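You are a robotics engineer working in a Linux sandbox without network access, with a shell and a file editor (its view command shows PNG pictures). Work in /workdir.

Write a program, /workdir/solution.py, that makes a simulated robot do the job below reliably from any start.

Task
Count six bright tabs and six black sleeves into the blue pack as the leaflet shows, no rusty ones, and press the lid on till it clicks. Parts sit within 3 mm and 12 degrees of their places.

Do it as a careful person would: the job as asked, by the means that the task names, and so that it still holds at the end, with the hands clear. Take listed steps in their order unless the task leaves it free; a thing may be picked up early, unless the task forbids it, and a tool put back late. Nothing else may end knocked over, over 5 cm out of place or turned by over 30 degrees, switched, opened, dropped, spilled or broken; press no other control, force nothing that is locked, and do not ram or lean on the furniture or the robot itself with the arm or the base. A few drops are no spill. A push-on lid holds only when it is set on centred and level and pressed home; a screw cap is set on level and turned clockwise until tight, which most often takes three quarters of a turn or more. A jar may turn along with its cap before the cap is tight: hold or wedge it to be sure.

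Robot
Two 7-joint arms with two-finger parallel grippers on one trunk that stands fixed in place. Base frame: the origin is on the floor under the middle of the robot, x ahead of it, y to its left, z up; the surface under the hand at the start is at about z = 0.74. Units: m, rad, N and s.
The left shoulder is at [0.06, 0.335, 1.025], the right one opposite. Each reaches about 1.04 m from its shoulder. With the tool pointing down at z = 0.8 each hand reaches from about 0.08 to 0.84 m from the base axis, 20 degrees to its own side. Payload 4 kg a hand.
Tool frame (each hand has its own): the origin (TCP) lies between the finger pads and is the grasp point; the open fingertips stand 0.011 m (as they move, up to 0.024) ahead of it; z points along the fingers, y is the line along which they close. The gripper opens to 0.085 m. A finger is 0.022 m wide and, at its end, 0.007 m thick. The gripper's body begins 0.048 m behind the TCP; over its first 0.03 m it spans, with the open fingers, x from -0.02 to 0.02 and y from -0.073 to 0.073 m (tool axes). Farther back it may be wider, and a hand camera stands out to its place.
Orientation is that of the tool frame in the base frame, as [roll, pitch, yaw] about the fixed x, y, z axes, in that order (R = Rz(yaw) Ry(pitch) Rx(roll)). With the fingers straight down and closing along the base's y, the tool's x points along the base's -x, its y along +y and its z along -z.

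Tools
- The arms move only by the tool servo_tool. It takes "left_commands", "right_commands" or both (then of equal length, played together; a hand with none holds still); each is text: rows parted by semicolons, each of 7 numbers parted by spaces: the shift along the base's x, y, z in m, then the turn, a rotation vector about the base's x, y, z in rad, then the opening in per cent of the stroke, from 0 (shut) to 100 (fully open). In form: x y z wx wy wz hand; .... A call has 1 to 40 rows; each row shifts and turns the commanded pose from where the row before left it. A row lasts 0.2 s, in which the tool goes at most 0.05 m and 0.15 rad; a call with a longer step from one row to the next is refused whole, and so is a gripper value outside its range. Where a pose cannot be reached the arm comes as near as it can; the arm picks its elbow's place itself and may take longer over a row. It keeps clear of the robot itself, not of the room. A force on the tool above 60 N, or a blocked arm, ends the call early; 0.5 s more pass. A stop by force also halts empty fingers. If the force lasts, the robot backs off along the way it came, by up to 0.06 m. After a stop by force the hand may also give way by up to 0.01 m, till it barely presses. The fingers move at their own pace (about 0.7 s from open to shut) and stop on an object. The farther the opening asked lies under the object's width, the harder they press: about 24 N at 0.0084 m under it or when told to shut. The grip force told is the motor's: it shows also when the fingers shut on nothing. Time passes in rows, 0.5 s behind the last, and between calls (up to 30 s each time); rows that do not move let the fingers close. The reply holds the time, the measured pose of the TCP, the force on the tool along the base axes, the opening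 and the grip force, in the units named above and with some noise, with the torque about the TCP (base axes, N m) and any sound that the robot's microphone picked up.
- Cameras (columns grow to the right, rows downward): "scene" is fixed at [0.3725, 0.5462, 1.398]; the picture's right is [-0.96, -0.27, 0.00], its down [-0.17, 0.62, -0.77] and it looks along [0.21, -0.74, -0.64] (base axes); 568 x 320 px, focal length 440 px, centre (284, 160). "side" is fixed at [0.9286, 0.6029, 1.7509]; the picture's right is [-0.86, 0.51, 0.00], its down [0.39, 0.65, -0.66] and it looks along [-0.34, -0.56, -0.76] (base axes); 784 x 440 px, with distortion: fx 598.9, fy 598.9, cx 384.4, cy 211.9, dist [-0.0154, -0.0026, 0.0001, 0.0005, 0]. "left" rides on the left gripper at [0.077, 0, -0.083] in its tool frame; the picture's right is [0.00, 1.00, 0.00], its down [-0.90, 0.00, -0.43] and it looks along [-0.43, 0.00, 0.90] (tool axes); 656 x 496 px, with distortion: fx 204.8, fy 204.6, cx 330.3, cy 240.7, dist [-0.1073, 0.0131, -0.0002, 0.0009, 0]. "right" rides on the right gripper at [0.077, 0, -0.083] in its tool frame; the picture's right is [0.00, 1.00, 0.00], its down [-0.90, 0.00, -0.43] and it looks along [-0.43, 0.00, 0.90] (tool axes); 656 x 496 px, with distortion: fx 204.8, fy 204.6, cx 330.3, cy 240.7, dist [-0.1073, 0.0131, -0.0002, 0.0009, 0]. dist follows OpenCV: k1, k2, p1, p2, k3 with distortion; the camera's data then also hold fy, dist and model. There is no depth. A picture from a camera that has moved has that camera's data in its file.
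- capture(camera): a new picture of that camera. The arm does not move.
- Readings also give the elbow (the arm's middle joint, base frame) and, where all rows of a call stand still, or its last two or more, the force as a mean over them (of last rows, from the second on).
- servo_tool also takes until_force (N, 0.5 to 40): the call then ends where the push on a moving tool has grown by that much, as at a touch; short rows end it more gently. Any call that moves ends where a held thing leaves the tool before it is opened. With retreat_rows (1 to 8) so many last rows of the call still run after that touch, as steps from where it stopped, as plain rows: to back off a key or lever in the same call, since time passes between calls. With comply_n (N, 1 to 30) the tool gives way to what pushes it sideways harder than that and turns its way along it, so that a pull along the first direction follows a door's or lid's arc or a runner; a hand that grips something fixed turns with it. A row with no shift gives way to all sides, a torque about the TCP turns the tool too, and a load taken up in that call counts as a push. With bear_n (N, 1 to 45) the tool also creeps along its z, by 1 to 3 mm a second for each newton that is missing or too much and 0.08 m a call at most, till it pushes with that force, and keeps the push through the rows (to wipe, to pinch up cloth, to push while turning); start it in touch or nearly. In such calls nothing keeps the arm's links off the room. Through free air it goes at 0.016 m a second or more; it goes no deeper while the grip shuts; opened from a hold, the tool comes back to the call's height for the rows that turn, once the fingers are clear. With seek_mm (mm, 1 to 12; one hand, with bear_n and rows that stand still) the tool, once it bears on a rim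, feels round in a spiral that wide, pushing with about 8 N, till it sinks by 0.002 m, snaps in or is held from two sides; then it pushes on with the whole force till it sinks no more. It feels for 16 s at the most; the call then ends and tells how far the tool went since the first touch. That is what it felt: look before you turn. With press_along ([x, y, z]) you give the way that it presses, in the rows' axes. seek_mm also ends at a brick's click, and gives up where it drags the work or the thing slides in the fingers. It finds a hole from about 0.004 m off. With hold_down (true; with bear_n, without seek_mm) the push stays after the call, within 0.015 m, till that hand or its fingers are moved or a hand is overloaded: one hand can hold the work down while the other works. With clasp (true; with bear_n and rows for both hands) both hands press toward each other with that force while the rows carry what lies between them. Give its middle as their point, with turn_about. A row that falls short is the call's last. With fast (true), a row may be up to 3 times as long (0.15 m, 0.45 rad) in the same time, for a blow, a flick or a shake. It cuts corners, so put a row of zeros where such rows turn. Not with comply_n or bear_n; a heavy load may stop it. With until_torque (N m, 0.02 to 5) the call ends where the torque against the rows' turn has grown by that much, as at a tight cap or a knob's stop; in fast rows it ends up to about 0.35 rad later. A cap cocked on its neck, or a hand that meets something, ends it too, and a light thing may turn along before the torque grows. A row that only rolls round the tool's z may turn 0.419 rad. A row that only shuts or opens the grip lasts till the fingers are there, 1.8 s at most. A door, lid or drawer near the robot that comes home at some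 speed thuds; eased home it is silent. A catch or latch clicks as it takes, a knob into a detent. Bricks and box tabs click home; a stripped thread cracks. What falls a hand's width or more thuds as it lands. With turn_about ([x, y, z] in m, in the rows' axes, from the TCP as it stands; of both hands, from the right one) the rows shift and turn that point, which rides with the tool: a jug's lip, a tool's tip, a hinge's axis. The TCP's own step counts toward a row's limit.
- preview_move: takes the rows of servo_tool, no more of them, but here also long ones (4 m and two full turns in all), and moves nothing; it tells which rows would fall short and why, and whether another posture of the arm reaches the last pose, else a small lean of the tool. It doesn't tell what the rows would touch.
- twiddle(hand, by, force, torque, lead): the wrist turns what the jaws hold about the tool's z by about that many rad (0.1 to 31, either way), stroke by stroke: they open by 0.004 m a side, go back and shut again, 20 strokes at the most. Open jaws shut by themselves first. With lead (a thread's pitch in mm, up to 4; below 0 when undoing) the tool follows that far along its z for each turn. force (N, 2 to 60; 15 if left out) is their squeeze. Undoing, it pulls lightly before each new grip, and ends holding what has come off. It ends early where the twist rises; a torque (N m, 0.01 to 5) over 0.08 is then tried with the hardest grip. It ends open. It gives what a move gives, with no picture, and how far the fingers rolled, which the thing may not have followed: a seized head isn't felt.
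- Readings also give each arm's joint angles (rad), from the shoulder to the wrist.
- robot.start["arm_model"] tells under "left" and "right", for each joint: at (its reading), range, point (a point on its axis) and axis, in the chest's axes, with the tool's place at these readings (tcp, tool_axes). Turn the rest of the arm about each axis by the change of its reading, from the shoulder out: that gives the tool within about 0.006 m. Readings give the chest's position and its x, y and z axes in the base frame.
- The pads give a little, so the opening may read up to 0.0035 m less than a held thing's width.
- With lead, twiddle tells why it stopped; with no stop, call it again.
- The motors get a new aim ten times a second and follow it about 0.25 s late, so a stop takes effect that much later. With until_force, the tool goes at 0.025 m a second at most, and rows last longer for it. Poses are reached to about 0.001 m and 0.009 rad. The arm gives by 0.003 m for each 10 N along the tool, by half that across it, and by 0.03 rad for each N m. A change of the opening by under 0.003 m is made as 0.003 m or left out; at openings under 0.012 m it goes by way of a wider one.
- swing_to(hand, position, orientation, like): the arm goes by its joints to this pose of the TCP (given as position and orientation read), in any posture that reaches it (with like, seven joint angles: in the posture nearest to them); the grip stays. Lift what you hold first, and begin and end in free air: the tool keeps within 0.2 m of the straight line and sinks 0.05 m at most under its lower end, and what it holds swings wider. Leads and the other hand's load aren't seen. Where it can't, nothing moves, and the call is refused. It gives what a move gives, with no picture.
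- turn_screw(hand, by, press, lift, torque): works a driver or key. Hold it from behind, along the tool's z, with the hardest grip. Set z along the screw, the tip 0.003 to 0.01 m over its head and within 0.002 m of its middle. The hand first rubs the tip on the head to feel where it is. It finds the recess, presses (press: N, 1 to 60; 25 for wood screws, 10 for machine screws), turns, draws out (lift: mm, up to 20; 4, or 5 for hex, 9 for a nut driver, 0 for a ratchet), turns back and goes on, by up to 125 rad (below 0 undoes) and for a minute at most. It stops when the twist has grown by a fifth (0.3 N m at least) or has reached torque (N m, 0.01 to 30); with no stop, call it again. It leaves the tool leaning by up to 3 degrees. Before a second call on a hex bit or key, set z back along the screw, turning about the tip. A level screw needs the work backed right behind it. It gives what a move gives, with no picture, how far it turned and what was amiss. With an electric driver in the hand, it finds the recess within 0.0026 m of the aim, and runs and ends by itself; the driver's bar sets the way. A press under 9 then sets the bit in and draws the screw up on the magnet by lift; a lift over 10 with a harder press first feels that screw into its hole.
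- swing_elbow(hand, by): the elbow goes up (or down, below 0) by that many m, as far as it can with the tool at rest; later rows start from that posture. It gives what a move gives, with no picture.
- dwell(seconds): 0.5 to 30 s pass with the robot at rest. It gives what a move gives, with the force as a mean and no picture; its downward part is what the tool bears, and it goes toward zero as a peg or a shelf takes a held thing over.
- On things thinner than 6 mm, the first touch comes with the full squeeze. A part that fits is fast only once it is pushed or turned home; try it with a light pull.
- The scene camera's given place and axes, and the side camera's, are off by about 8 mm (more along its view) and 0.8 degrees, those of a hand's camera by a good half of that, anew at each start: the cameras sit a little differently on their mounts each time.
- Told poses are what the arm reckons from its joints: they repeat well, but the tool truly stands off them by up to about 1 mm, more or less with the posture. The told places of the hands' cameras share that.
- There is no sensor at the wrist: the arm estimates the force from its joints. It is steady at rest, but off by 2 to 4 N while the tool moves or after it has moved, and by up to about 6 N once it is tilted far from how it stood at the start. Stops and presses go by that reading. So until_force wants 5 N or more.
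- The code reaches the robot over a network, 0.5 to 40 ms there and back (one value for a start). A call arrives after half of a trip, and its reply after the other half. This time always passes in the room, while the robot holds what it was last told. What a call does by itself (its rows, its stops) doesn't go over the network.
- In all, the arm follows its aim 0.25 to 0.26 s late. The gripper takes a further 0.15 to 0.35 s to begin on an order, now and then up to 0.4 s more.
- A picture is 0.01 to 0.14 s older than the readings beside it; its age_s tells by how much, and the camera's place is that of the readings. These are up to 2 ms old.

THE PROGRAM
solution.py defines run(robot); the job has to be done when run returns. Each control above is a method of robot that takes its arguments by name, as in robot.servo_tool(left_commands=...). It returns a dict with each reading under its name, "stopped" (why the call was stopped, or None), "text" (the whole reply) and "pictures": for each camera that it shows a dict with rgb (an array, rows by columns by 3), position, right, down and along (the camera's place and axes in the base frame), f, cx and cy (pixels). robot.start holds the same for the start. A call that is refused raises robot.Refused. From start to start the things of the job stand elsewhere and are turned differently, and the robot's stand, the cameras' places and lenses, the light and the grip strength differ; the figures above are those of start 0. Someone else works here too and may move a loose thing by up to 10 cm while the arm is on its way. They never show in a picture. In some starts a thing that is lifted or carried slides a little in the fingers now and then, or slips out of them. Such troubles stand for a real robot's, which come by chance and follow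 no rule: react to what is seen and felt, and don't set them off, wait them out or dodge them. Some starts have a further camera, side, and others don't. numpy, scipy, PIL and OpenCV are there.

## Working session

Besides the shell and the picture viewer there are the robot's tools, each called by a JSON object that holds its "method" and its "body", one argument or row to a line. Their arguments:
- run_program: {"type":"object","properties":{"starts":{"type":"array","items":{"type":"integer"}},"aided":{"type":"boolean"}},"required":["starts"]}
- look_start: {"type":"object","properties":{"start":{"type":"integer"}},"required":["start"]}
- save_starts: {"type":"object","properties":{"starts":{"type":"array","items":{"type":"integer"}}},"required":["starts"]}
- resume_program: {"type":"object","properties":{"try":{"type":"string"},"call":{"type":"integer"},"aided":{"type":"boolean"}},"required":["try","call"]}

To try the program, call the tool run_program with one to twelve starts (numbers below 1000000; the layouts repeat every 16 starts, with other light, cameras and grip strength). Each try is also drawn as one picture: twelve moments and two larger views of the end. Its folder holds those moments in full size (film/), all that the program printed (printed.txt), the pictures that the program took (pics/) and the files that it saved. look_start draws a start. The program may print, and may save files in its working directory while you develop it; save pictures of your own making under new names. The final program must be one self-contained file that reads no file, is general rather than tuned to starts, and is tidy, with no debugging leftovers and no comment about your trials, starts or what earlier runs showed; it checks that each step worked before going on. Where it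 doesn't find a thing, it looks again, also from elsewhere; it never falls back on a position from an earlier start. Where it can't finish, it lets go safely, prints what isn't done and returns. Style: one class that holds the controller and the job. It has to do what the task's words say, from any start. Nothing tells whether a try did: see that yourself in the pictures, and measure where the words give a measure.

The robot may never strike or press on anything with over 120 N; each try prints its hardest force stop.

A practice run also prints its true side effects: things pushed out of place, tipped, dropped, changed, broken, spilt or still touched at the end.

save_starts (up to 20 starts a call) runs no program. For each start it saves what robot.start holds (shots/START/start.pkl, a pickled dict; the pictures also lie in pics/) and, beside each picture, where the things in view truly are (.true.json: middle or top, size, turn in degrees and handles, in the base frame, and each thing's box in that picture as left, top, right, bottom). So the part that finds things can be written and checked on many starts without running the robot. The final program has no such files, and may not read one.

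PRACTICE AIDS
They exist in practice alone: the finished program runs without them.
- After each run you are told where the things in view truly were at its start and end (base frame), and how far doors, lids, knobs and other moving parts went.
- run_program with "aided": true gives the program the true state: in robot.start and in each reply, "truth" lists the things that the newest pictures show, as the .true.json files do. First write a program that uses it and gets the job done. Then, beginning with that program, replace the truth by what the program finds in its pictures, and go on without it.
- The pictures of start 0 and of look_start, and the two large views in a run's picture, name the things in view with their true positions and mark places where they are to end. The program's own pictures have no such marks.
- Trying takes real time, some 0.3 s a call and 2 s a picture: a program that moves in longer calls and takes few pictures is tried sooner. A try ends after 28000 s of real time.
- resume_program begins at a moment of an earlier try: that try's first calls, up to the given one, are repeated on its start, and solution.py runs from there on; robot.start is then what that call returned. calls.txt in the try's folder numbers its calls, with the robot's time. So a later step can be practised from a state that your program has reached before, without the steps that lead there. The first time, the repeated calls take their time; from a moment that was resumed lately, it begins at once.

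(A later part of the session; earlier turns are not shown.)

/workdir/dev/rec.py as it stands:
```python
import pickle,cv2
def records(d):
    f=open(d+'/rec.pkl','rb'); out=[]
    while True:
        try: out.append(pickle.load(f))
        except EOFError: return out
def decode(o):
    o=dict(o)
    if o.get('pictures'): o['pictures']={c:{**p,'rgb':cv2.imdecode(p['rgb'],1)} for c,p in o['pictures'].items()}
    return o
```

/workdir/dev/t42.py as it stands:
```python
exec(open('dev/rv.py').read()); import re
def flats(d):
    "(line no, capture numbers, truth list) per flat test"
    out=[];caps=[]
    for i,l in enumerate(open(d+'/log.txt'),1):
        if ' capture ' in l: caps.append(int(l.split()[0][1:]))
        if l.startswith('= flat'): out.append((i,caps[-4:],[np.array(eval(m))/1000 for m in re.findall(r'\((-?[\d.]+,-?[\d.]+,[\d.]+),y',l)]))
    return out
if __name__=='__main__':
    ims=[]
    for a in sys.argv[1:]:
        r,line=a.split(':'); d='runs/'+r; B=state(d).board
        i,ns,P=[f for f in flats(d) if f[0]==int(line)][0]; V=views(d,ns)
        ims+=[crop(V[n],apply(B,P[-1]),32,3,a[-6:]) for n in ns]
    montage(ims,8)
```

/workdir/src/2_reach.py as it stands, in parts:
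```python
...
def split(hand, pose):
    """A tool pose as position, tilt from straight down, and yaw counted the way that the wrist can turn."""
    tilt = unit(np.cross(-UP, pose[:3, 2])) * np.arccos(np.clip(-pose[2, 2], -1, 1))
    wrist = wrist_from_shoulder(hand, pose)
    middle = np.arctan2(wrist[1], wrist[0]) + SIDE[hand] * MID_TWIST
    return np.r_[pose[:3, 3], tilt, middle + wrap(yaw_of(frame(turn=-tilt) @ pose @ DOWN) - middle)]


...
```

```bash
cd /workdir; cat > dev/show2.sh <<'EOF'
#!/bin/sh
# recovery-only log
grep -n -v '^  #' runs/$1/log.txt | sed -n '/!!/,$p' | grep -v ':> \(step\|pack_part\|park\|tour\|refit\|look_for\|let_go\|take_stock\|insert\|set_down\|rescue\|look_down\)' | grep -v '= refit\|= dropped' | sed 's/\(= stock [bR]* [01]*\).*fallen/\1/; s/ L1.00//g; s/ s0.00//; s/\.[0-9],/,/g' | awk '/= left/{printf " [%s]", $3; next} /> slide/{sub(/^[0-9]*:/,""); printf " %s", $0; next} {printf "\n%s", substr($0,1,130)}END{print ""}' | grep -v 'pick.*lean\([0-9]*\)/\1 .*,76[34],y\|= packed' | awk '{k=$0; sub(/^[0-9]*:/,"",k); gsub(/ s[0-9.]*/,"",k); if(!(k in seen)||k~/dropped|slipped/)print; seen[k]=1}'
EOF
for s in 2 7 51; do echo "== $s"; sh dev/show2.sh 024_start$s; done
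```

```text
== 2

87:!! step dropped on purpose
132:= stock bRbbRb 000100000000 (96,-22,756,y2 L0.00 s0.87)
144:= flat None (96,-23,758,y166,t111)
145:> pick right cost4.1 lean0/20 (96,-22,756,y2 L0.00 s0.87) [-0.4] [-1.3]
199:= stock bRbbRb 000100000000 (147,-80,749,y95 s3.06)
211:= flat (147,-80,749,y-90 s0.36) (146,-80,749,y3,t90) > slide right n24 to (103,-106,749,y-90) [-0.7]
230:= flat None 
231:!! step the fallen tab isn't where it was
274:= stock bRbbRb 000100000000 (143,-77,749,y-77 s3.08)
286:= flat (143,-77,749,y-82 s0.36) (142,-77,749,y10,t90) > slide right n17 to (119,-106,749,y-90) [-0.7]
349:= stock bRbbRb 000100000000 (142,-78,749,y101 s2.94)
361:= flat (142,-78,749,y-82 s0.35) (141,-78,749,y9,t90) > slide right n20 to (115,-106,749,y-90) [-0.7]
383:= flat (117,-102,749,y-90 s0.38) (116,-102,749,y0,t90) > slide right n13 to (119,-106,749,y-90) [-0.3]
402:= flat (117,-103,749,y-90 s0.37) (117,-103,749,y0,t90)
403:> pick left cost12.4 lean33/57 (117,-103,749,y-90) [-0.2] [7.9] [-0.6]
447:!! step dropped on purpose
492:= stock RbbRb 000110000000 (-182,-31,763,y-179 L0.04 s0.95)
506:= flat None (-185,-32,765,y86,t90) (-167,-34,764,y0,t0)
507:> pick left cost4.7 lean0/20 (-182,-31,763,y-179 L0.04 s0.95) [-0.5] [-0.4]
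561:= stock bbRb 000110000000 (90,-71,750,y6 s3.41)
573:= flat (90,-71,749,y-174 s0.57) (96,-87,749,y6,t90) (91,-70,750,y97,t90) > slide right n27 to (95,-106,749,y-90) [0.5]
592:= flat None (96,-87,749,y6,t90)
636:= stock bbRb 000110000000 (83,-80,750,y45 s3.43)
648:= flat (83,-80,749,y-134 s0.56) (96,-87,749,y6,t90) (83,-80,750,y136,t92) > slide right n18 to (95,-106,749,y-90) [0.3]
667:= flat (95,-106,749,y-74 s0.51) (107,-100,749,y36,t90) (96,-106,750,y197,t94) > slide right n18 to (99,-106,749,y-90) [0.1]
686:= flat (96,-93,749,y-74 s0.53) (107,-100,749,y36,t90) (96,-93,750,y197,t90) > slide right n9 to (95,-106,749,y-90) [0.5]
705:= flat (99,-98,749,y-82 s0.47) (107,-100,749,y36,t90) (99,-98,750,y190,t93) > slide right n11 to (107,-106,749,y-90) [0.4]
726:= flat (106,-106,749,y-90 s0.49) (107,-100,750,y35,t89) (107,-107,750,y179,t92)
727:> pick left cost12.5 lean33/57 (106,-106,749,y-90) [-0.4] [9.3] [9.4] [9.3] [-0.8]
== 7

65:!! step dropped on purpose
110:= stock bRbbbRb 000000000000 (101,-22,758,y1 L0.01 s0.77)
122:= flat None (101,-23,759,y-1,t64)
123:> pick right cost3.9 lean0/20 (101,-22,758,y1 L0.01 s0.77) [-0.1] [-1.6]
177:= stock bRbbbRb 000000000000 (48,-88,751,y-88 s2.12)
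189:= flat None (48,-87,754,y89,t90)
190:> pick right cost3.7 lean0/20 (48,-88,751,y-88 s2.12) [-0.6] [-0.7]
244:= stock bRbbbRb 000000000000 (55,-86,749,y91 s3.67)
256:= flat (55,-85,749,y-90 s0.41) (54,-85,749,y180,t90) > slide right n11 to (55,-106,749,y-90) [-0.9]
275:= flat (55,-89,749,y-90 s0.43) (54,-88,749,y180,t90) > slide right n11 to (67,-106,749,y-90) [-0.8]
294:= flat (55,-89,749,y-90 s0.44)  > slide right n11 to (51,-106,749,y-90) [-1.0]
313:= flat (55,-90,749,y-90 s0.44) (55,-90,749,y180,t90) > slide right n16 to (91,-106,749,y-90) [-1.1]
333:= flat (89,-104,749,y-90 s0.47) (87,-103,749,y180,t90)
334:> pick left cost10.7 lean33/57 (89,-104,749,y-90)
340:!! step the left arm fell short
383:= stock bRbbbRb 000000000000 (88,-103,750,y90 s2.62)
396:> pick left cost11.7 lean33/57 (89,-104,749,y-90)
445:= stock bRbbbRb 000000000000 (88,-103,749,y91 s2.66)
458:> pick left cost14.7 lean33/57 (89,-104,749,y-90)
507:= stock bRbbbRb 000000000000 (88,-103,750,y-87 s2.62)
519:= flat (88,-104,749,y-90 s0.47) (87,-103,749,y180,t90) > slide right n17 to (43,-106,749,y-90) [-1.1]
538:= flat None 
539:!! step the fallen tab isn't where it was
582:= stock bRbbbRb 000000000000 (87,-103,749,y-89 s2.60)
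594:= flat (88,-104,749,y-90 s0.48) (87,-103,749,y179,t90) > slide right n16 to (47,-106,749,y-90) [-1.0]
659:= stock bRbbbRb 000000000000 (87,-104,750,y92 s2.59)
671:= flat (88,-104,749,y-90 s0.47) (87,-103,749,y179,t90) > slide right n16 to (47,-106,749,y-90) [-1.2]
== 51

144:!! step dropped on purpose
189:= stock RbbR 000111000000 (-195,-66,749,y98 s1.57)
203:= flat (-195,-65,749,y-86 s0.42) (-196,-65,749,y7,t90)
239:= flat (-195,-65,749,y-82 s0.43) (-196,-65,749,y7,t90)
253:!! step a part slipped from the fingers
298:= stock RR 001111000000 (-195,-66,750,y94 s1.56)
313:> make_room no bright tab was found within reach
318:> pick left cost0.4 lean0/0 (-184,-81,759,y117 s1.00) [0.6] [0.5]
342:= flat (-195,-65,749,y-82 s0.47) (-196,-65,749,y7,t90) > slide left n16 to (-190,-106,749,y-90) [0.2]
362:= flat None 
363:!! step the fallen tab isn't where it was
407:= stock RR 001111000000 (-195,-68,749,y96 s2.22)
421:= flat (-195,-68,749,y-82 s0.48) (-196,-67,749,y7,t90) > slide left n15 to (-194,-106,749,y-90) [-0.9]
484:= stock RR 001111000000 (-195,-69,749,y94 L0.99 s2.17)
499:= flat (-195,-69,749,y-86 s0.51) (-195,-69,749,y3,t90) > slide left n14 to (-186,-106,749,y-90) [-0.5]
563:= stock RR 001111000000 (-194,-70,750,y91 s2.31)
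577:= flat (-194,-70,749,y-90 s0.52) (-194,-69,749,y1,t90) > slide left n13 to (-194,-106,749,y-90) [-0.7]
640:= stock RR 001111000000 (-194,-70,749,y90 s2.18)
654:= flat (-194,-70,749,y-86 s0.52) (-194,-69,749,y1,t90) > slide left n13 to (-194,-106,749,y-90) [-0.6]
```

```bash
cd /workdir && sed -n 335,339p runs/024_start7/log.txt | cut -c1-260; python3 - <<'EOF'
exec(open('dev/rv.py').read())
import re
for d,line in (('runs/024_start7',336),):
    n=int(open(d+'/log.txt').read().split('\n')[line-1].split()[0][1:])
    for i,(name,kw,o) in enumerate(records(d)):
        if i==n: print(o['text'][:330], o['left_joint angles'], o['left_elbow'], o['left_orientation']); break
EOF
for s in 48 4; do echo "== $s"; sh dev/show2.sh 024_start$s | grep -v '= lid\|pick_lid' | head -14; done; echo; sh dev/show2.sh 024_start9 | grep -B2 '!! step the \(fing\|left\)'; grep -B1 -A1 '60 N' runs/024_start6/log.txt | cut -c1-220
```

```text
> park right
  #248 servo r t=483.8 [0.3997, -0.2701, 1.0005] F [-0.3, 0.5, -2.6] gap 0.0849 0.1   
  #249 servo l t=487.9 [0.5333, -0.1298, 0.8483] F [0.7, -1.4, 1.1] gap 0.0164 0.0   
  #250 servo l t=489.3 [0.5331, -0.1318, 0.8477] F [0.4, -1.1, 1.5] gap 0.0164 0.2   
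  #251 servo l t=490.0 [0.5332, -0.1317, 0.8474] F [0.5, -1.1, 1.6] gap 0.0164 0.0   
time_s: 483.8
left_position: [0.4, 0.2705, 1.0002]
left_orientation: [-3.14, 0.002, -1.571]
left_force: [-1.2, -1.0, 0.6]
left_moment: [0.1, -0.03, -0.06]
left_finger_gap: 0.0853
left_grasp_force: 0.1
left_joint angles: [0.112, 0.143, -0.07, 1.861, 0.014, 1.138, 1.386]
left_elbow: [0.12, 0.3291, 1.4409]
right_position: [0.3997,  [0.112, 0.143, -0.07, 1.861, 0.014, 1.138, 1.386] [0.12, 0.3291, 1.4409] [-3.14, 0.002, -1.571]
== 48

87:!! step dropped on purpose
132:= stock bRbbbR 000100000000 (151,10,761,y-177 s0.68)
144:= flat None (150,6,765,y256,t90) (149,14,764,y0,t0)
181:= flat None (150,6,765,y257,t90) (149,14,764,y0,t0)
296:> make_room no bright tab was found within reach
302:> pick right cost0.7 lean0/0 (67,81,765,y-18 s0.93) [-0.1]
332:> pick right cost0.2 lean0/0 (213,-65,759,y160 s1.00) [0.4] [-0.1]
356:= flat None (150,6,765,y258,t90) (149,14,764,y0,t0)
358:!! step no bright tab was found within reach
403:= stock RR 111110000000 (151,10,761,y-178 s0.59)
465:= stock RR 111110000000 (151,9,761,y4 s0.63)
526:= stock RR 111110000000 (151,7,763,y-0 L-0.41 s0.62)
587:= stock RR 111110000000 (151,7,763,y0 L-0.38 s0.59)
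== 4

65:!! step dropped on purpose
110:= stock bRbbbbRb 000000000000 None
126:!! step dropped on purpose
171:= stock bRbbbRb 000000000000 (86,-10,752,y93 L0.93 s1.14)
183:= flat None (84,-10,755,y-0,t115)
368:> make_room no bright tab was found within reach
373:> pick right cost0.2 lean0/0 (104,-65,759,y12 s1.00) [0.8] [0.4]
404:> pick right cost1.1 lean0/0 (97,85,765,y-12 s0.87) [0.2]
432:!! step no bright tab was found within reach
477:= stock RR 111110000000 (86,-10,752,y-84 L0.93 s0.65)
538:= stock RR 111110000000 (86,-10,752,y94 L0.94 s0.72)
599:= stock RR 111110000000 (86,-10,752,y95 L0.94 s0.76)
660:= stock RR 111110000000 (86,-10,752,y94 L0.93 s0.71)

349:!! step the fallen tab isn't where it was
392:= stock RbR 111110000000 None
401:!! step the fingers found nothing
--
768:= flat (102,-105,749,y-90 s0.43) (102,-105,749,y180,t90)
769:> pick left cost10.3 lean33/57 (102,-105,749,y-90)
776:!! step the left arm fell short
  #299 servo r t=650.8 [0.5376, -0.1647, 0.7955] F [0.8, 0.3, -2.3] gap 0.0052 0.0   
  #300 servo r t=654.5 [0.5383, -0.1654, 0.7746] F [0.7, 0.9, -1.8] gap 0.0052 0.0 {'until_force': 6} stopped in row 16 (right hand): the force on the tool passed its limit at 60 N (the readings are from after the stop) 
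= left -0.4
  #301 servo r t=657.6 [0.5327, -0.1666, 0.7744] F [-0.5, -0.8, -2.3] gap 0.0036 0.1 {'until_force': 8}  {'stops so far': '1, the hardest at 60 N'}
  #302 servo r t=659.5 [0.5331, -0.1663, 0.8097] F [0.4, 1.0, -1.4] gap 0.0056 0.0   {'stops so far': '1, the hardest at 60 N'}
> step
--
> tour right
  #303 servo r t=664.7 [0.5327, -0.1668, 0.8194] F [-1.5, 0.0, -1.9] gap 0.0853 0.1   {'stops so far': '1, the hardest at 60 N'}
  #304 capture right 
  #305 servo r t=667.5 [0.5329, -0.1663, 0.8199] F [-0.9, 1.3, -2.3] gap 0.0853 0.0   {'stops so far': '1, the hardest at 60 N'}
  #306 capture right 
  #307 servo r t=670.4 [0.5321, -0.1664, 0.8199] F [-0.4, 0.9, -0.8] gap 0.0853 0.0   {'stops so far': '1, the hardest at 60 N'}
  #308 capture right 
  #309 servo r t=673.2 [0.5335, -0.1663, 0.8205] F [1.4, -0.1, -1.3] gap 0.0853 0.1   {'stops so far': '1, the hardest at 60 N'}
  #310 capture right 
--
> slide right n12 to (59.6,-106.5,749.2,y-90 L1.00 s0.00)
  #311 servo r t=689.9 [0.5379, -0.1647, 0.8052] F [0.3, 0.6, -2.0] gap 0.0044 0.1   {'stops so far': '1, the hardest at 60 N'}
  #312 servo r t=691.0 [0.5366, -0.1636, 0.7946] F [-1.0, -0.5, -1.2] gap 0.0044 0.1   {'stops so far': '1, the hardest at 60 N'}
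  #313 servo r t=692.0 [0.5383, -0.1654, 0.7947] F [-0.6, 0.5, -2.3] gap 0.0044 0.0   {'stops so far': '1, the hardest at 60 N'}
  #314 servo r t=692.9 [0.5368, -0.1642, 0.7949] F [0.4, -0.1, -1.6] gap 0.0044 0.0   {'stops so far': '1, the hardest at 60 N'}
  #315 servo r t=696.6 [0.5373, -0.1643, 0.7741] F [-1.2, 0.9, -0.3] gap 0.0044 0.2 {'until_force': 6}  {'stops so far': '1, the hardest at 60 N'}
= left -0.9
  #316 servo r t=699.6 [0.5315, -0.1733, 0.7741] F [0.6, -0.2, -0.8] gap 0.0008 0.0 {'until_force': 8}  {'stops so far': '1, the hardest at 60 N'}
  #317 servo r t=701.5 [0.5314, -0.1731, 0.8086] F [-0.1, 0.0, -1.5] gap 0.0044 0.0   {'stops so far': '1, the hardest at 60 N'}
> step
--
> tour right
  #318 servo r t=704.5 [0.5314, -0.1734, 0.8198] F [0.3, -0.1, -1.8] gap 0.0848 0.0   {'stops so far': '1, the hardest at 60 N'}
  #319 capture right 
  #320 servo r t=707.3 [0.5313, -0.173, 0.82] F [-0.8, 0.6, -1.2] gap 0.0848 0.2   {'stops so far': '1, the hardest at 60 N'}
  #321 capture right 
  #322 servo r t=710.2 [0.5316, -0.1737, 0.8201] F [0.6, 0.6, -1.0] gap 0.0848 0.1   {'stops so far': '1, the hardest at 60 N'}
  #323 capture right 
  #324 servo r t=713.0 [0.5313, -0.1727, 0.82] F [0.3, 0.6, -1.9] gap 0.0848 0.0   {'stops so far': '1, the hardest at 60 N'}
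  #325 capture right 
--
> slide right n14 to (63.5,-106.5,749.2,y-90 L1.00 s0.00)
  #326 servo r t=728.1 [0.5373, -0.1667, 0.805] F [1.0, -0.2, -1.5] gap 0.0056 0.1   {'stops so far': '1, the hardest at 60 N'}
  #327 servo r t=729.1 [0.5368, -0.1678, 0.7949] F [0.7, 0.4, -1.9] gap 0.0056 0.0   {'stops so far': '1, the hardest at 60 N'}
  #328 servo r t=730.0 [0.5366, -0.1667, 0.795] F [0.7, 0.2, -0.9] gap 0.0056 0.0   {'stops so far': '1, the hardest at 60 N'}
  #329 servo r t=733.7 [0.5371, -0.1665, 0.7739] F [1.9, 0.5, 1.5] gap 0.0056 0.1 {'until_force': 6}  {'stops so far': '1, the hardest at 60 N'}
= left -1.1
  #330 servo r t=737.1 [0.5312, -0.1771, 0.7741] F [1.3, 0.6, -2.9] gap 0.0056 0.0 {'until_force': 8}  {'stops so far': '1, the hardest at 60 N'}
  #331 servo r t=739.0 [0.5315, -0.1771, 0.8088] F [-0.1, -0.8, -1.8] gap 0.0056 0.0   {'stops so far': '1, the hardest at 60 N'}
> step
--
> tour right
  #332 servo r t=744.4 [0.5315, -0.1771, 0.8201] F [0.8, -0.2, -1.4] gap 0.0848 0.0   {'stops so far': '1, the hardest at 60 N'}
  #333 capture right 
  #334 servo r t=747.2 [0.5313, -0.1771, 0.8193] F [0.4, 0.0, -2.9] gap 0.0848 0.1   {'stops so far': '1, the hardest at 60 N'}
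  #335 capture right 
  #336 servo r t=750.0 [0.5306, -0.1769, 0.8206] F [1.4, -0.2, -2.6] gap 0.0848 0.2   {'stops so far': '1, the hardest at 60 N'}
  #337 capture right 
  #338 servo r t=752.9 [0.5318, -0.1766, 0.8202] F [0.5, 0.6, -0.8] gap 0.0848 0.1   {'stops so far': '1, the hardest at 60 N'}
  #339 capture right 
--
> slide right n10 to (47.6,-106.5,749.2,y-90 L1.00 s0.00)
  #340 servo r t=767.0 [0.5366, -0.1677, 0.8051] F [0.9, 1.6, -2.0] gap 0.0056 0.0   {'stops so far': '1, the hardest at 60 N'}
  #341 servo r t=768.1 [0.5356, -0.1681, 0.7945] F [-0.7, 0.3, -1.4] gap 0.0056 0.1   {'stops so far': '1, the hardest at 60 N'}
  #342 servo r t=769.0 [0.5369, -0.1664, 0.7949] F [-1.0, -0.1, -2.8] gap 0.0056 0.0   {'stops so far': '1, the hardest at 60 N'}
  #343 servo r t=770.0 [0.5363, -0.1678, 0.7948] F [-0.1, -0.2, -2.0] gap 0.0056 0.0   {'stops so far': '1, the hardest at 60 N'}
  #344 servo r t=773.7 [0.5361, -0.1674, 0.774] F [0.3, 1.4, -0.8] gap 0.0056 0.1 {'until_force': 6}  {'stops so far': '1, the hardest at 60 N'}
= left -1.0
  #345 servo r t=776.2 [0.5325, -0.1626, 0.7739] F [0.3, 0.5, -1.9] gap 0.0048 0.1 {'until_force': 8}  {'stops so far': '1, the hardest at 60 N'}
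  #346 servo r t=778.2 [0.5328, -0.1619, 0.8086] F [0.5, 1.0, -2.0] gap 0.0056 0.1   {'stops so far': '1, the hardest at 60 N'}
> step
--
> tour right
  #347 servo r t=783.5 [0.5319, -0.1624, 0.8199] F [0.3, 1.4, -0.5] gap 0.0853 0.0   {'stops so far': '1, the hardest at 60 N'}
  #348 capture right 
  #349 servo r t=786.4 [0.5327, -0.1618, 0.8202] F [0.7, -0.2, -1.3] gap 0.0853 0.0   {'stops so far': '1, the hardest at 60 N'}
  #350 capture right 
  #351 servo r t=789.2 [0.5327, -0.1633, 0.8204] F [1.8, 0.4, -1.4] gap 0.0853 0.2   {'stops so far': '1, the hardest at 60 N'}
  #352 capture right 
  #353 servo r t=792.1 [0.5325, -0.1622, 0.8199] F [0.7, -2.1, -0.7] gap 0.0853 0.0   {'stops so far': '1, the hardest at 60 N'}
  #354 capture right 
--
> slide right n8 to (51.6,-106.5,749.2,y-90 L1.00 s0.00)
  #355 servo r t=806.9 [0.5326, -0.1622, 0.8193] F [-0.06, -1.43, 0.0] gap 0.0044 0.0   {'stops so far': '1, the hardest at 60 N'}
  #356 servo r t=808.2 [0.536, -0.1673, 0.7949] F [0.6, 1.0, -1.9] gap 0.0044 0.0   {'stops so far': '1, the hardest at 60 N'}
  #357 servo r t=809.1 [0.535, -0.1676, 0.7948] F [-0.6, 0.8, -1.9] gap 0.0044 0.1   {'stops so far': '1, the hardest at 60 N'}
  #358 servo r t=812.9 [0.5353, -0.1675, 0.7742] F [0.7, -1.1, -1.6] gap 0.0044 0.0 {'until_force': 6}  {'stops so far': '1, the hardest at 60 N'}
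= left -0.8
  #359 servo r t=815.0 [0.5318, -0.1657, 0.7742] F [1.3, 0.2, -2.5] gap 0.0044 0.0 {'until_force': 8}  {'stops so far': '1, the hardest at 60 N'}
  #360 servo r t=817.0 [0.532, -0.1662, 0.8092] F [0.5, 0.7, -1.1] gap 0.0044 0.1   {'stops so far': '1, the hardest at 60 N'}
> step
--
> tour right
  #361 servo r t=822.3 [0.5314, -0.1659, 0.8198] F [0.1, 0.4, -2.3] gap 0.0853 0.0   {'stops so far': '1, the hardest at 60 N'}
  #362 capture right 
  #363 servo r t=825.1 [0.5324, -0.166, 0.8199] F [0.5, -1.3, 0.1] gap 0.0853 0.0   {'stops so far': '1, the hardest at 60 N'}
  #364 capture right 
  #365 servo r t=828.0 [0.532, -0.1663, 0.8202] F [-0.3, -0.1, -2.2] gap 0.0853 0.1   {'stops so far': '1, the hardest at 60 N'}
  #366 capture right 
  #367 servo r t=830.8 [0.5311, -0.1658, 0.8199] F [-0.2, 1.8, -1.0] gap 0.0853 0.0   {'stops so far': '1, the hardest at 60 N'}
  #368 capture right 
--
> slide right n8 to (51.6,-106.5,749.2,y-90 L1.00 s0.00)
  #369 servo r t=846.7 [0.536, -0.1661, 0.8048] F [-0.6, -0.8, -1.7] gap 0.0052 0.1   {'stops so far': '1, the hardest at 60 N'}
  #370 servo r t=847.7 [0.5353, -0.167, 0.7957] F [0.9, 0.5, -2.3] gap 0.0052 0.1   {'stops so far': '1, the hardest at 60 N'}
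  #371 servo r t=851.3 [0.5358, -0.1671, 0.7739] F [0.9, 0.9, -0.2] gap 0.004 0.5 {'until_force': 6} stopped in row 16 (right hand): FORCE {'stops so far': '1, the hardest at 60 N'}
= left -1.1
  #372 servo r t=853.5 [0.5322, -0.1665, 0.7742] F [0.0, 0.3, -0.4] gap 0.0036 0.0 {'until_force': 8}  {'stops so far': '1, the hardest at 60 N'}
  #373 servo r t=855.4 [0.5325, -0.1658, 0.8088] F [-0.5, 1.0, -1.5] gap 0.0052 0.1   {'stops so far': '1, the hardest at 60 N'}
> step
--
> tour right
  #374 servo r t=863.2 [0.5325, -0.1661, 0.8193] F [0.6, 0.9, -2.3] gap 0.0848 0.0   {'stops so far': '1, the hardest at 60 N'}
  #375 capture right 
  #376 servo r t=866.0 [0.5328, -0.1665, 0.8207] F [0.6, -0.7, -1.6] gap 0.0848 0.1   {'stops so far': '1, the hardest at 60 N'}
  #377 capture right 
  #378 servo r t=868.9 [0.5318, -0.1667, 0.8204] F [-0.7, 1.4, -1.3] gap 0.0848 0.0   {'stops so far': '1, the hardest at 60 N'}
  #379 capture right 
  #380 servo r t=871.7 [0.5321, -0.167, 0.8191] F [0.3, 0.3, -1.7] gap 0.0848 0.1   {'stops so far': '1, the hardest at 60 N'}
  #381 capture right 
--
> slide right n20 to (35.7,-106.5,749.2,y-90 L1.00 s0.00)
  #382 servo r t=887.7 [0.5356, -0.1657, 0.8053] F [0.8, -0.5, -1.8] gap 0.0044 0.0   {'stops so far': '1, the hardest at 60 N'}
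  #383 servo r t=888.9 [0.5347, -0.166, 0.7951] F [1.1, -0.2, -1.7] gap 0.0044 0.1   {'stops so far': '1, the hardest at 60 N'}
  #384 servo r t=889.8 [0.5355, -0.1654, 0.7949] F [0.3, -0.4, -1.7] gap 0.0044 0.0   {'stops so far': '1, the hardest at 60 N'}
  #385 servo r t=890.7 [0.5359, -0.1666, 0.7948] F [0.5, 0.6, -1.6] gap 0.0044 0.1   {'stops so far': '1, the hardest at 60 N'}
  #386 servo r t=891.7 [0.535, -0.1667, 0.795] F [-0.9, 0.9, -2.5] gap 0.0044 0.1   {'stops so far': '1, the hardest at 60 N'}
  #387 servo r t=895.4 [0.5345, -0.1666, 0.7744] F [0.4, 0.9, -1.6] gap 0.0044 0.0 {'until_force': 6}  {'stops so far': '1, the hardest at 60 N'}
= left -0.6
  #388 servo r t=900.0 [0.5327, -0.1507, 0.7744] F [-1.3, 1.4, -1.0] gap 0.0016 0.1 {'until_force': 8}  {'stops so far': '1, the hardest at 60 N'}
  #389 servo r t=901.9 [0.5327, -0.1502, 0.8098] F [0.1, 0.1, -0.6] gap 0.0044 0.1   {'stops so far': '1, the hardest at 60 N'}
> step
--
> tour right
  #390 servo r t=905.0 [0.5321, -0.1514, 0.819] F [-0.4, 1.6, 0.2] gap 0.0853 0.1   {'stops so far': '1, the hardest at 60 N'}
  #391 capture right 
  #392 servo r t=907.9 [0.5332, -0.1505, 0.8196] F [1.5, 0.5, -1.9] gap 0.0853 0.1   {'stops so far': '1, the hardest at 60 N'}
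  #393 capture right 
  #394 servo r t=910.8 [0.5331, -0.1503, 0.8205] F [0.0, -0.7, -0.5] gap 0.0853 0.0   {'stops so far': '1, the hardest at 60 N'}
  #395 capture right 
  #396 servo r t=913.6 [0.5316, -0.1512, 0.8199] F [0.0, -0.3, -0.6] gap 0.0853 0.0   {'stops so far': '1, the hardest at 60 N'}
  #397 capture right 
--
> slide right n14 to (35.7,-106.5,749.2,y-90 L1.00 s0.00)
  #398 servo r t=927.5 [0.535, -0.166, 0.8044] F [0.3, 0.2, -0.1] gap 0.0048 0.1   {'stops so far': '1, the hardest at 60 N'}
  #399 servo r t=928.5 [0.5345, -0.1661, 0.7954] F [0.8, 0.1, -2.1] gap 0.0048 0.1   {'stops so far': '1, the hardest at 60 N'}
  #400 servo r t=932.2 [0.5351, -0.1648, 0.774] F [0.7, 0.3, -1.0] gap 0.0048 0.1 {'until_force': 6}  {'stops so far': '1, the hardest at 60 N'}
= left -1.0
  #401 servo r t=935.5 [0.5334, -0.1492, 0.7741] F [0.7, 1.3, 0.8] gap 0.0048 0.2 {'until_force': 8}  {'stops so far': '1, the hardest at 60 N'}
  #402 servo r t=937.5 [0.533, -0.1502, 0.8081] F [0.3, 0.3, -1.4] gap 0.0048 0.1   {'stops so far': '1, the hardest at 60 N'}
> step
--
> tour right
  #403 servo r t=942.8 [0.533, -0.1495, 0.82] F [0.3, 0.3, 0.5] gap 0.0853 0.1   {'stops so far': '1, the hardest at 60 N'}
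  #404 capture right 
  #405 servo r t=945.7 [0.5343, -0.1499, 0.8204] F [0.6, 1.0, -0.7] gap 0.0853 0.1   {'stops so far': '1, the hardest at 60 N'}
  #406 capture right 
  #407 servo r t=948.5 [0.5328, -0.1486, 0.8201] F [-0.2, -0.7, -2.8] gap 0.0853 0.0   {'stops so far': '1, the hardest at 60 N'}
  #408 capture right 
  #409 servo r t=951.4 [0.5337, -0.15, 0.8194] F [-0.3, 0.2, -2.8] gap 0.0853 0.0   {'stops so far': '1, the hardest at 60 N'}
  #410 capture right 
--
> slide right n7 to (39.7,-106.5,749.2,y-90 L1.00 s0.00)
  #411 servo r t=965.7 [0.5325, -0.1528, 0.8056] F [1.2, -0.2, -0.9] gap 0.0048 0.1   {'stops so far': '1, the hardest at 60 N'}
  #412 servo r t=966.8 [0.5331, -0.1529, 0.7942] F [0.6, 0.8, -0.9] gap 0.0048 0.0   {'stops so far': '1, the hardest at 60 N'}
  #413 servo r t=970.4 [0.5337, -0.153, 0.7739] F [-0.6, 0.8, -1.6] gap 0.0048 0.2 {'until_force': 6}  {'stops so far': '1, the hardest at 60 N'}
= left -1.1
  #414 servo r t=972.3 [0.5335, -0.1541, 0.774] F [0.1, 0.6, 0.1] gap 0.0044 0.0 {'until_force': 8}  {'stops so far': '1, the hardest at 60 N'}
< truncated lines 219-360 >
...st at 60 N'}
  #516 capture left 
  #517 servo l t=1174.0 [0.645, 0.1323, 0.8199] F [1.0, 0.8, -1.8] gap 0.0853 0.1   {'stops so far': '1, the hardest at 60 N'}
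  #518 capture left 
  #519 servo l t=1176.8 [0.6453, 0.1313, 0.8196] F [0.3, 0.8, -1.2] gap 0.0853 0.1   {'stops so far': '1, the hardest at 60 N'}
  #520 capture left 
--
> park left
  #521 servo l t=1190.7 [0.4, 0.2705, 0.9998] F [-0.1, 1.3, -1.6] gap 0.0853 0.0   {'stops so far': '1, the hardest at 60 N'}
> take_stock
> tour left
  #522 servo l t=1194.1 [0.6115, -0.1198, 0.8997] F [1.1, 0.0, -2.4] gap 0.0853 0.0   {'stops so far': '1, the hardest at 60 N'}
  #523 capture left 
  #524 servo l t=1195.8 [0.7419, -0.1261, 0.9004] F [0.9, 1.2, -2.5] gap 0.0853 0.1   {'stops so far': '1, the hardest at 60 N'}
  #525 capture left 
  #526 servo l t=1197.8 [0.7528, 0.0732, 0.9001] F [0.0, 0.4, -2.1] gap 0.0853 0.1   {'stops so far': '1, the hardest at 60 N'}
  #527 capture left 
  #528 servo l t=1199.5 [0.6232, 0.081, 0.9] F [0.2, 1.4, -0.9] gap 0.0853 0.2   {'stops so far': '1, the hardest at 60 N'}
  #529 capture left 
  #530 servo l t=1201.2 [0.6094, 0.0911, 0.8198] F [0.0, 1.3, -1.9] gap 0.0853 0.1   {'stops so far': '1, the hardest at 60 N'}
  #531 capture left 
  #532 servo l t=1203.0 [0.6043, 0.0172, 0.8196] F [0.6, 1.6, -2.1] gap 0.0853 0.1   {'stops so far': '1, the hardest at 60 N'}
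  #533 capture left 
  #534 servo l t=1204.9 [0.5983, -0.0836, 0.8206] F [-0.7, 0.9, -1.7] gap 0.0853 0.1   {'stops so far': '1, the hardest at 60 N'}
  #535 capture left 
--
> park left
  #536 servo l t=1208.5 [0.3998, 0.2701, 1.0] F [-0.9, 1.5, -2.2] gap 0.0853 0.1   {'stops so far': '1, the hardest at 60 N'}
  #537 servo r t=1211.4 [0.6117, -0.1193, 0.9] F [1.2, -0.2, -3.2] gap 0.0848 0.1   {'stops so far': '1, the hardest at 60 N'}
  #538 capture right 
  #539 servo r t=1213.0 [0.7415, -0.1263, 0.9002] F [-0.3, 0.9, 1.2] gap 0.0848 0.0   {'stops so far': '1, the hardest at 60 N'}
  #540 capture right 
  #541 servo r t=1215.2 [0.7289, -0.3263, 0.9007] F [0.9, 1.1, -1.2] gap 0.0848 0.0   {'stops so far': '1, the hardest at 60 N'}
  #542 capture right 
  #543 servo r t=1217.0 [0.5997, -0.3188, 0.8998] F [-0.1, -0.5, -2.2] gap 0.0848 0.1   {'stops so far': '1, the hardest at 60 N'}
  #544 capture right 
  #545 servo r t=1218.7 [0.5846, -0.3275, 0.82] F [0.6, 0.3, -0.7] gap 0.0848 0.0   {'stops so far': '1, the hardest at 60 N'}
  #546 capture right 
  #547 servo r t=1220.6 [0.5888, -0.2528, 0.8195] F [-0.4, 0.3, -0.3] gap 0.0848 0.2   {'stops so far': '1, the hardest at 60 N'}
  #548 capture right 
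  #549 servo r t=1222.4 [0.5948, -0.1529, 0.8202] F [0.9, 0.6, -0.9] gap 0.0848 0.0   {'stops so far': '1, the hardest at 60 N'}
  #550 capture right 
--
> tour right
  #551 servo r t=1225.1 [0.745, -0.0586, 0.8598] F [1.4, -0.1, -0.2] gap 0.0848 0.1   {'stops so far': '1, the hardest at 60 N'}
  #552 capture right 
  #553 servo r t=1227.7 [0.7459, -0.0587, 0.8408] F [0.9, 1.0, -2.1] gap 0.0848 0.0   {'stops so far': '1, the hardest at 60 N'}
  #554 capture right 
--
> park right
  #555 servo r t=1238.8 [0.3996, -0.2708, 0.999] F [-1.3, 0.2, -1.2] gap 0.0848 0.0   {'stops so far': '1, the hardest at 60 N'}
  #556 servo l t=1241.9 [0.6505, 0.0567, 0.8205] F [1.5, 1.3, -2.4] gap 0.0853 0.0   {'stops so far': '1, the hardest at 60 N'}
  #557 capture left 
  #558 servo l t=1244.8 [0.6496, 0.0564, 0.82] F [-0.4, 1.2, -2.0] gap 0.0853 0.0   {'stops so far': '1, the hardest at 60 N'}
  #559 capture left 
  #560 servo l t=1247.6 [0.6496, 0.057, 0.8198] F [0.7, 0.3, -1.7] gap 0.0853 0.0   {'stops so far': '1, the hardest at 60 N'}
  #561 capture left 
  #562 servo l t=1250.5 [0.6493, 0.0575, 0.8203] F [-0.6, 0.5, -1.0] gap 0.0853 0.1   {'stops so far': '1, the hardest at 60 N'}
  #563 capture left 
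--
> slide left n33 to (-251.6,7.1,760.1,y180 L1.00 s0.00)
  #564 servo l t=1260.8 [0.6504, 0.0581, 0.8165] F [-0.1, 1.3, -1.7] gap 0.0052 0.2   {'stops so far': '1, the hardest at 60 N'}
  #565 servo l t=1261.9 [0.6504, 0.0568, 0.8052] F [0.6, 1.5, -1.6] gap 0.0052 0.1   {'stops so far': '1, the hardest at 60 N'}
  #566 servo l t=1262.9 [0.649, 0.0576, 0.805] F [0.7, 1.4, -2.0] gap 0.0052 0.1   {'stops so far': '1, the hardest at 60 N'}
  #567 servo l t=1263.8 [0.6499, 0.0582, 0.8049] F [1.5, 0.5, -1.2] gap 0.0052 0.0   {'stops so far': '1, the hardest at 60 N'}
  #568 servo l t=1264.8 [0.6501, 0.057, 0.8049] F [1.0, -0.3, -2.2] gap 0.0052 0.1   {'stops so far': '1, the hardest at 60 N'}
  #569 servo l t=1268.3 [0.6498, 0.0565, 0.7852] F [0.5, 0.9, 1.1] gap 0.0052 0.9 {'until_force': 6}  {'stops so far': '1, the hardest at 60 N'}
= left -0.7
  #570 servo l t=1275.5 [0.6627, 0.1304, 0.7852] F [0.5, 0.6, 1.3] gap 0.0044 0.5 {'until_force': 8}  {'stops so far': '1, the hardest at 60 N'}
  #571 servo l t=1277.4 [0.6628, 0.1302, 0.8192] F [-0.1, 1.5, -2.9] gap 0.0052 0.0   {'stops so far': '1, the hardest at 60 N'}
> step
--
> tour left
  #572 servo l t=1280.1 [0.6623, 0.1306, 0.8197] F [0.6, 0.7, -3.3] gap 0.0853 0.0   {'stops so far': '1, the hardest at 60 N'}
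  #573 capture left 
  #574 servo l t=1283.0 [0.6629, 0.1306, 0.8204] F [0.2, 0.8, -2.4] gap 0.0853 0.0   {'stops so far': '1, the hardest at 60 N'}
  #575 capture left 
  #576 servo l t=1285.8 [0.6628, 0.1303, 0.8193] F [0.9, 0.0, -1.8] gap 0.0853 0.1   {'stops so far': '1, the hardest at 60 N'}
  #577 capture left 
  #578 servo l t=1288.7 [0.6631, 0.1302, 0.8202] F [0.8, 1.0, -2.0] gap 0.0853 0.1   {'stops so far': '1, the hardest at 60 N'}
  #579 capture left 
--
> slide left n13 to (-251.6,26.1,760.1,y180 L1.00 s0.00)
  #580 servo l t=1304.5 [0.6617, 0.1184, 0.8168] F [-0.1, 0.0, -2.0] gap 0.0044 0.0   {'stops so far': '1, the hardest at 60 N'}
  #581 servo l t=1305.6 [0.6618, 0.1186, 0.8048] F [1.2, 0.5, -1.8] gap 0.0044 0.0   {'stops so far': '1, the hardest at 60 N'}
  #582 servo l t=1309.2 [0.662, 0.1182, 0.7851] F [0.4, 0.6, -1.8] gap 0.0032 0.7 {'until_force': 6}  {'stops so far': '1, the hardest at 60 N'}
= left -0.8
  #583 servo l t=1312.3 [0.6826, 0.1285, 0.785] F [0.8, 0.2, 1.0] gap 0.0044 0.2 {'until_force': 8}  {'stops so far': '1, the hardest at 60 N'}
  #584 servo l t=1314.3 [0.6826, 0.129, 0.8191] F [0.3, 1.5, -2.7] gap 0.0044 0.0   {'stops so far': '1, the hardest at 60 N'}
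> step
--
> tour left
  #585 servo l t=1317.4 [0.6829, 0.1277, 0.82] F [-0.6, -0.1, -1.3] gap 0.0848 0.0   {'stops so far': '1, the hardest at 60 N'}
  #586 capture left 
  #587 servo l t=1320.3 [0.6826, 0.1284, 0.8199] F [0.6, 0.5, -2.6] gap 0.0848 0.0   {'stops so far': '1, the hardest at 60 N'}
  #588 capture left 
  #589 servo l t=1323.1 [0.6822, 0.1288, 0.8207] F [0.4, 1.2, -2.2] gap 0.0848 0.1   {'stops so far': '1, the hardest at 60 N'}
  #590 capture left 
  #591 servo l t=1326.0 [0.6832, 0.1288, 0.8194] F [-1.0, 1.1, -1.9] gap 0.0848 0.0   {'stops so far': '1, the hardest at 60 N'}
  #592 capture left 
--
> pick left cost9.1 lean57/33 (-250.1,22.9,760.1,y-178 L1.00 s0.00)
  #593 servo l t=1341.6 [0.6797, 0.1526, 0.8078] F [0.2, 1.4, -2.3] gap 0.0164 0.0   {'stops so far': '1, the hardest at 60 N'}
  #594 servo l t=1342.7 [0.6798, 0.1531, 0.7975] F [1.8, -0.2, -3.2] gap 0.0164 0.1   {'stops so far': '1, the hardest at 60 N'}
  #595 servo l t=1344.8 [0.6797, 0.1531, 0.7782] F [0.9, 1.0, -1.3] gap 0.0164 0.0 {'until_force': 6}  {'stops so far': '1, the hardest at 60 N'}
= left 0.4
  #596 servo l t=1346.4 [0.6797, 0.1531, 0.7782] F [0.83, 1.01, -1.27] gap 0.0104 38.5   {'stops so far': '1, the hardest at 60 N'}
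> pack_part left cost9.1 lean57/33 (-250.1,22.9,760.1,y-178 L1.00 s0.00)
> insert left cost9.1 lean57/33 (-250.1,22.9,760.1,y-178 L1.00 s0.00)
  #597 servo l t=1347.9 [0.6798, 0.1535, 0.7981] F [0.1, 1.6, -3.1] gap 0.0104 38.6   {'stops so far': '1, the hardest at 60 N'}
  #598 servo l t=1353.1 [0.6093, -0.0822, 0.8212] F [0.5, 0.0, -3.4] gap 0.0104 38.4   {'stops so far': '1, the hardest at 60 N'}
  #599 capture left 
  #600 servo l t=1354.3 [0.6107, -0.0839, 0.8081] F [1.5, 0.4, -2.1] gap 0.0104 38.3   {'stops so far': '1, the hardest at 60 N'}
  #601 servo l t=1355.3 [0.6097, -0.084, 0.8084] F [1.4, 0.8, -2.0] gap 0.0104 38.3   {'stops so far': '1, the hardest at 60 N'}
  #602 servo l t=1358.8 [0.6101, -0.0844, 0.7906] F [0.3, 1.6, 2.1] gap 0.0104 38.7 {'until_force': 6}  {'stops so far': '1, the hardest at 60 N'}
= left -0.2
  #603 servo l t=1360.6 [0.61, -0.0844, 0.7906] F [1.68, 1.33, -2.45] gap 0.0164 0.0   {'stops so far': '1, the hardest at 60 N'}
  #604 servo l t=1362.5 [0.6092, -0.0836, 0.8218] F [0.7, 0.4, -3.2] gap 0.0164 0.0   {'stops so far': '1, the hardest at 60 N'}
  #605 servo l t=1363.5 [0.6107, -0.0853, 0.8261] F [1.4, 1.1, -2.4] gap 0.0164 0.1   {'stops so far': '1, the hardest at 60 N'}
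> tour left
  #606 servo l t=1365.8 [0.6087, -0.0833, 0.8198] F [-0.4, 1.2, -3.2] gap 0.0853 0.0   {'stops so far': '1, the hardest at 60 N'}
  #607 capture left 
--
> park left
  #608 servo l t=1369.5 [0.3992, 0.2708, 0.9999] F [0.4, 0.1, -1.0] gap 0.0853 0.0   {'stops so far': '1, the hardest at 60 N'}
  #609 servo r t=1372.1 [0.5947, -0.3219, 0.8148] F [1.2, -0.2, -1.7] gap 0.0088 0.0   {'stops so far': '1, the hardest at 60 N'}
  #610 capture right 
> pick right cost0.9 lean0/0 (202.8,-34.9,764.1,y-0 s0.00)
  #611 servo r t=1373.1 [0.5952, -0.3211, 0.8098] F [0.1, -0.4, 0.1] gap 0.0088 0.1   {'stops so far': '1, the hardest at 60 N'}
  #612 servo r t=1375.3 [0.5949, -0.3205, 0.79] F [-0.1, -0.2, -1.2] gap 0.0088 0.2 {'until_force': 6}  {'stops so far': '1, the hardest at 60 N'}
= left 0.1
  #613 servo r t=1376.8 [0.5949, -0.3205, 0.7901] F [0.02, -0.14, -1.22] gap 0.0008 31.0   {'stops so far': '1, the hardest at 60 N'}
> pack_part right cost0.9 lean0/0 (202.8,-34.9,764.1,y-0 s0.00)
> insert right cost0.9 lean0/0 (202.8,-34.9,764.1,y-0 s0.00)
  #614 servo r t=1378.4 [0.5948, -0.3208, 0.8104] F [0.4, 0.9, -2.2] gap 0.0008 31.7   {'stops so far': '1, the hardest at 60 N'}
  #615 servo r t=1380.5 [0.6234, -0.1554, 0.8205] F [0.3, -1.1, -1.3] gap 0.0008 31.8   {'stops so far': '1, the hardest at 60 N'}
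  #616 capture right 
  #617 servo r t=1381.9 [0.6231, -0.1554, 0.8087] F [2.2, 0.4, -1.0] gap 0.0008 31.5   {'stops so far': '1, the hardest at 60 N'}
  #618 servo r t=1385.7 [0.6235, -0.155, 0.7911] F [0.6, 1.4, 0.7] gap 0.0008 30.9 {'until_force': 6} stopped in row 16 (right hand): FORCE {'stops so far': '1, the hardest at 60 N'}
= left 0.5
  #619 servo r t=1387.2 [0.6235, -0.1551, 0.7911] F [0.61, 1.4, 0.36] gap 0.014 0.1   {'stops so far': '1, the hardest at 60 N'}
  #620 servo r t=1389.2 [0.6239, -0.1551, 0.8256] F [-0.2, 0.7, -0.6] gap 0.014 0.1   {'stops so far': '1, the hardest at 60 N'}
> tour right
  #621 servo r t=1392.5 [0.6047, -0.1543, 0.8202] F [-0.6, 0.5, -0.9] gap 0.0853 0.2   {'stops so far': '1, the hardest at 60 N'}
  #622 capture right 
--
> step
  #623 servo r t=1396.0 [0.6437, -0.342, 0.8147] F [0.7, 0.1, -0.4] gap 0.0088 0.1   {'stops so far': '1, the hardest at 60 N'}
  #624 capture right 
> pick right cost0.8 lean0/0 (221.0,15.5,764.2,y0 s0.00)
  #625 servo r t=1397.1 [0.6439, -0.3419, 0.8097] F [0.9, 0.6, -1.0] gap 0.0088 0.0   {'stops so far': '1, the hardest at 60 N'}
  #626 servo r t=1399.2 [0.6439, -0.3422, 0.7901] F [0.7, 0.1, -0.1] gap 0.0088 0.1 {'until_force': 6}  {'stops so far': '1, the hardest at 60 N'}
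= left 0.1
  #627 servo r t=1401.0 [0.6438, -0.3417, 0.7902] F [0.71, -0.27, -1.45] gap 0.0008 31.3   {'stops so far': '1, the hardest at 60 N'}
> pack_part right cost0.8 lean0/0 (221.0,15.5,764.2,y0 s0.00)
> insert right cost0.8 lean0/0 (221.0,15.5,764.2,y0 s0.00)
  #628 servo r t=1402.5 [0.6435, -0.3423, 0.8104] F [0.7, -1.7, -1.5] gap 0.0008 31.4   {'stops so far': '1, the hardest at 60 N'}
  #629 servo r t=1404.6 [0.6225, -0.1788, 0.8208] F [0.8, -1.7, -0.2] gap 0.0008 31.0   {'stops so far': '1, the hardest at 60 N'}
  #630 capture right 
  #631 servo r t=1405.9 [0.6218, -0.179, 0.8085] F [0.2, -0.2, -1.6] gap 0.0008 31.6   {'stops so far': '1, the hardest at 60 N'}
  #632 servo r t=1409.4 [0.6218, -0.1782, 0.7914] F [0.7, 0.6, 0.0] gap 0.0008 31.4 {'until_force': 6} stopped in row 15 (right hand): FORCE {'stops so far': '1, the hardest at 60 N'}
= left 0.8
  #633 servo r t=1410.9 [0.6218, -0.1782, 0.7914] F [0.81, 0.77, -0.54] gap 0.014 0.1   {'stops so far': '1, the hardest at 60 N'}
  #634 servo r t=1412.9 [0.6221, -0.1784, 0.826] F [0.0, 1.0, -2.1] gap 0.014 0.2   {'stops so far': '1, the hardest at 60 N'}
> tour right
  #635 servo r t=1416.2 [0.6043, -0.1772, 0.8206] F [-1.2, 0.8, -0.2] gap 0.0853 0.1   {'stops so far': '1, the hardest at 60 N'}
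  #636 capture right 
--
> step
  #637 servo r t=1419.7 [0.6146, 0.0123, 0.8142] F [-0.5, 1.0, -1.9] gap 0.0072 0.0   {'stops so far': '1, the hardest at 60 N'}
  #638 capture right 
> pick right cost1.1 lean0/0 (-130.9,-34.6,764.5,y-0 s0.00)
  #639 servo r t=1420.8 [0.6141, 0.0116, 0.81] F [0.8, -1.0, -1.1] gap 0.0072 0.1   {'stops so far': '1, the hardest at 60 N'}
  #640 servo r t=1421.7 [0.6141, 0.0127, 0.8104] F [1.3, -0.6, -1.1] gap 0.0072 0.1   {'stops so far': '1, the hardest at 60 N'}
  #641 servo r t=1422.6 [0.6144, 0.0111, 0.8101] F [0.1, 0.1, -1.4] gap 0.0072 0.1   {'stops so far': '1, the hardest at 60 N'}
  #642 servo r t=1423.6 [0.614, 0.0129, 0.8105] F [0.3, 0.1, -0.9] gap 0.0072 0.1   {'stops so far': '1, the hardest at 60 N'}
  #643 servo r t=1425.7 [0.6146, 0.013, 0.7899] F [0.2, 0.7, -1.7] gap 0.0072 0.1 {'until_force': 6}  {'stops so far': '1, the hardest at 60 N'}
= left -0.4
  #644 servo r t=1427.3 [0.6146, 0.013, 0.79] F [0.24, 0.59, -1.67] gap 0.0008 31.4   {'stops so far': '1, the hardest at 60 N'}
> pack_part right cost1.1 lean0/0 (-130.9,-34.6,764.5,y-0 s0.00)
> insert right cost1.1 lean0/0 (-130.9,-34.6,764.5,y-0 s0.00)
  #645 servo r t=1428.8 [0.6144, 0.0126, 0.8102] F [0.6, 1.4, -1.0] gap 0.0008 31.0   {'stops so far': '1, the hardest at 60 N'}
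  #646 servo r t=1430.5 [0.6289, -0.0607, 0.8201] F [1.5, 0.8, -2.1] gap 0.0008 30.7   {'stops so far': '1, the hardest at 60 N'}
  #647 capture right 
  #648 servo r t=1431.8 [0.629, -0.0608, 0.8085] F [1.0, -0.9, -0.5] gap 0.0008 31.5   {'stops so far': '1, the hardest at 60 N'}
  #649 servo r t=1435.3 [0.6292, -0.0603, 0.7909] F [-0.1, -0.7, 3.6] gap 0.0008 30.7 {'until_force': 6}  {'stops so far': '1, the hardest at 60 N'}
= left 0.3
  #650 servo r t=1437.1 [0.629, -0.0604, 0.7909] F [1.33, 0.41, -0.87] gap 0.014 0.1   {'stops so far': '1, the hardest at 60 N'}
  #651 servo r t=1439.0 [0.6287, -0.0604, 0.8233] F [-0.1, -0.2, -3.0] gap 0.014 0.1   {'stops so far': '1, the hardest at 60 N'}
> tour right
  #652 servo r t=1442.4 [0.6111, -0.0607, 0.8192] F [1.9, -0.9, -0.8] gap 0.0853 0.1   {'stops so far': '1, the hardest at 60 N'}
  #653 capture right 
--
> park right
  #654 servo r t=1445.4 [0.3994, -0.27, 1.0] F [0.6, 1.3, -1.5] gap 0.0853 0.0   {'stops so far': '1, the hardest at 60 N'}
```

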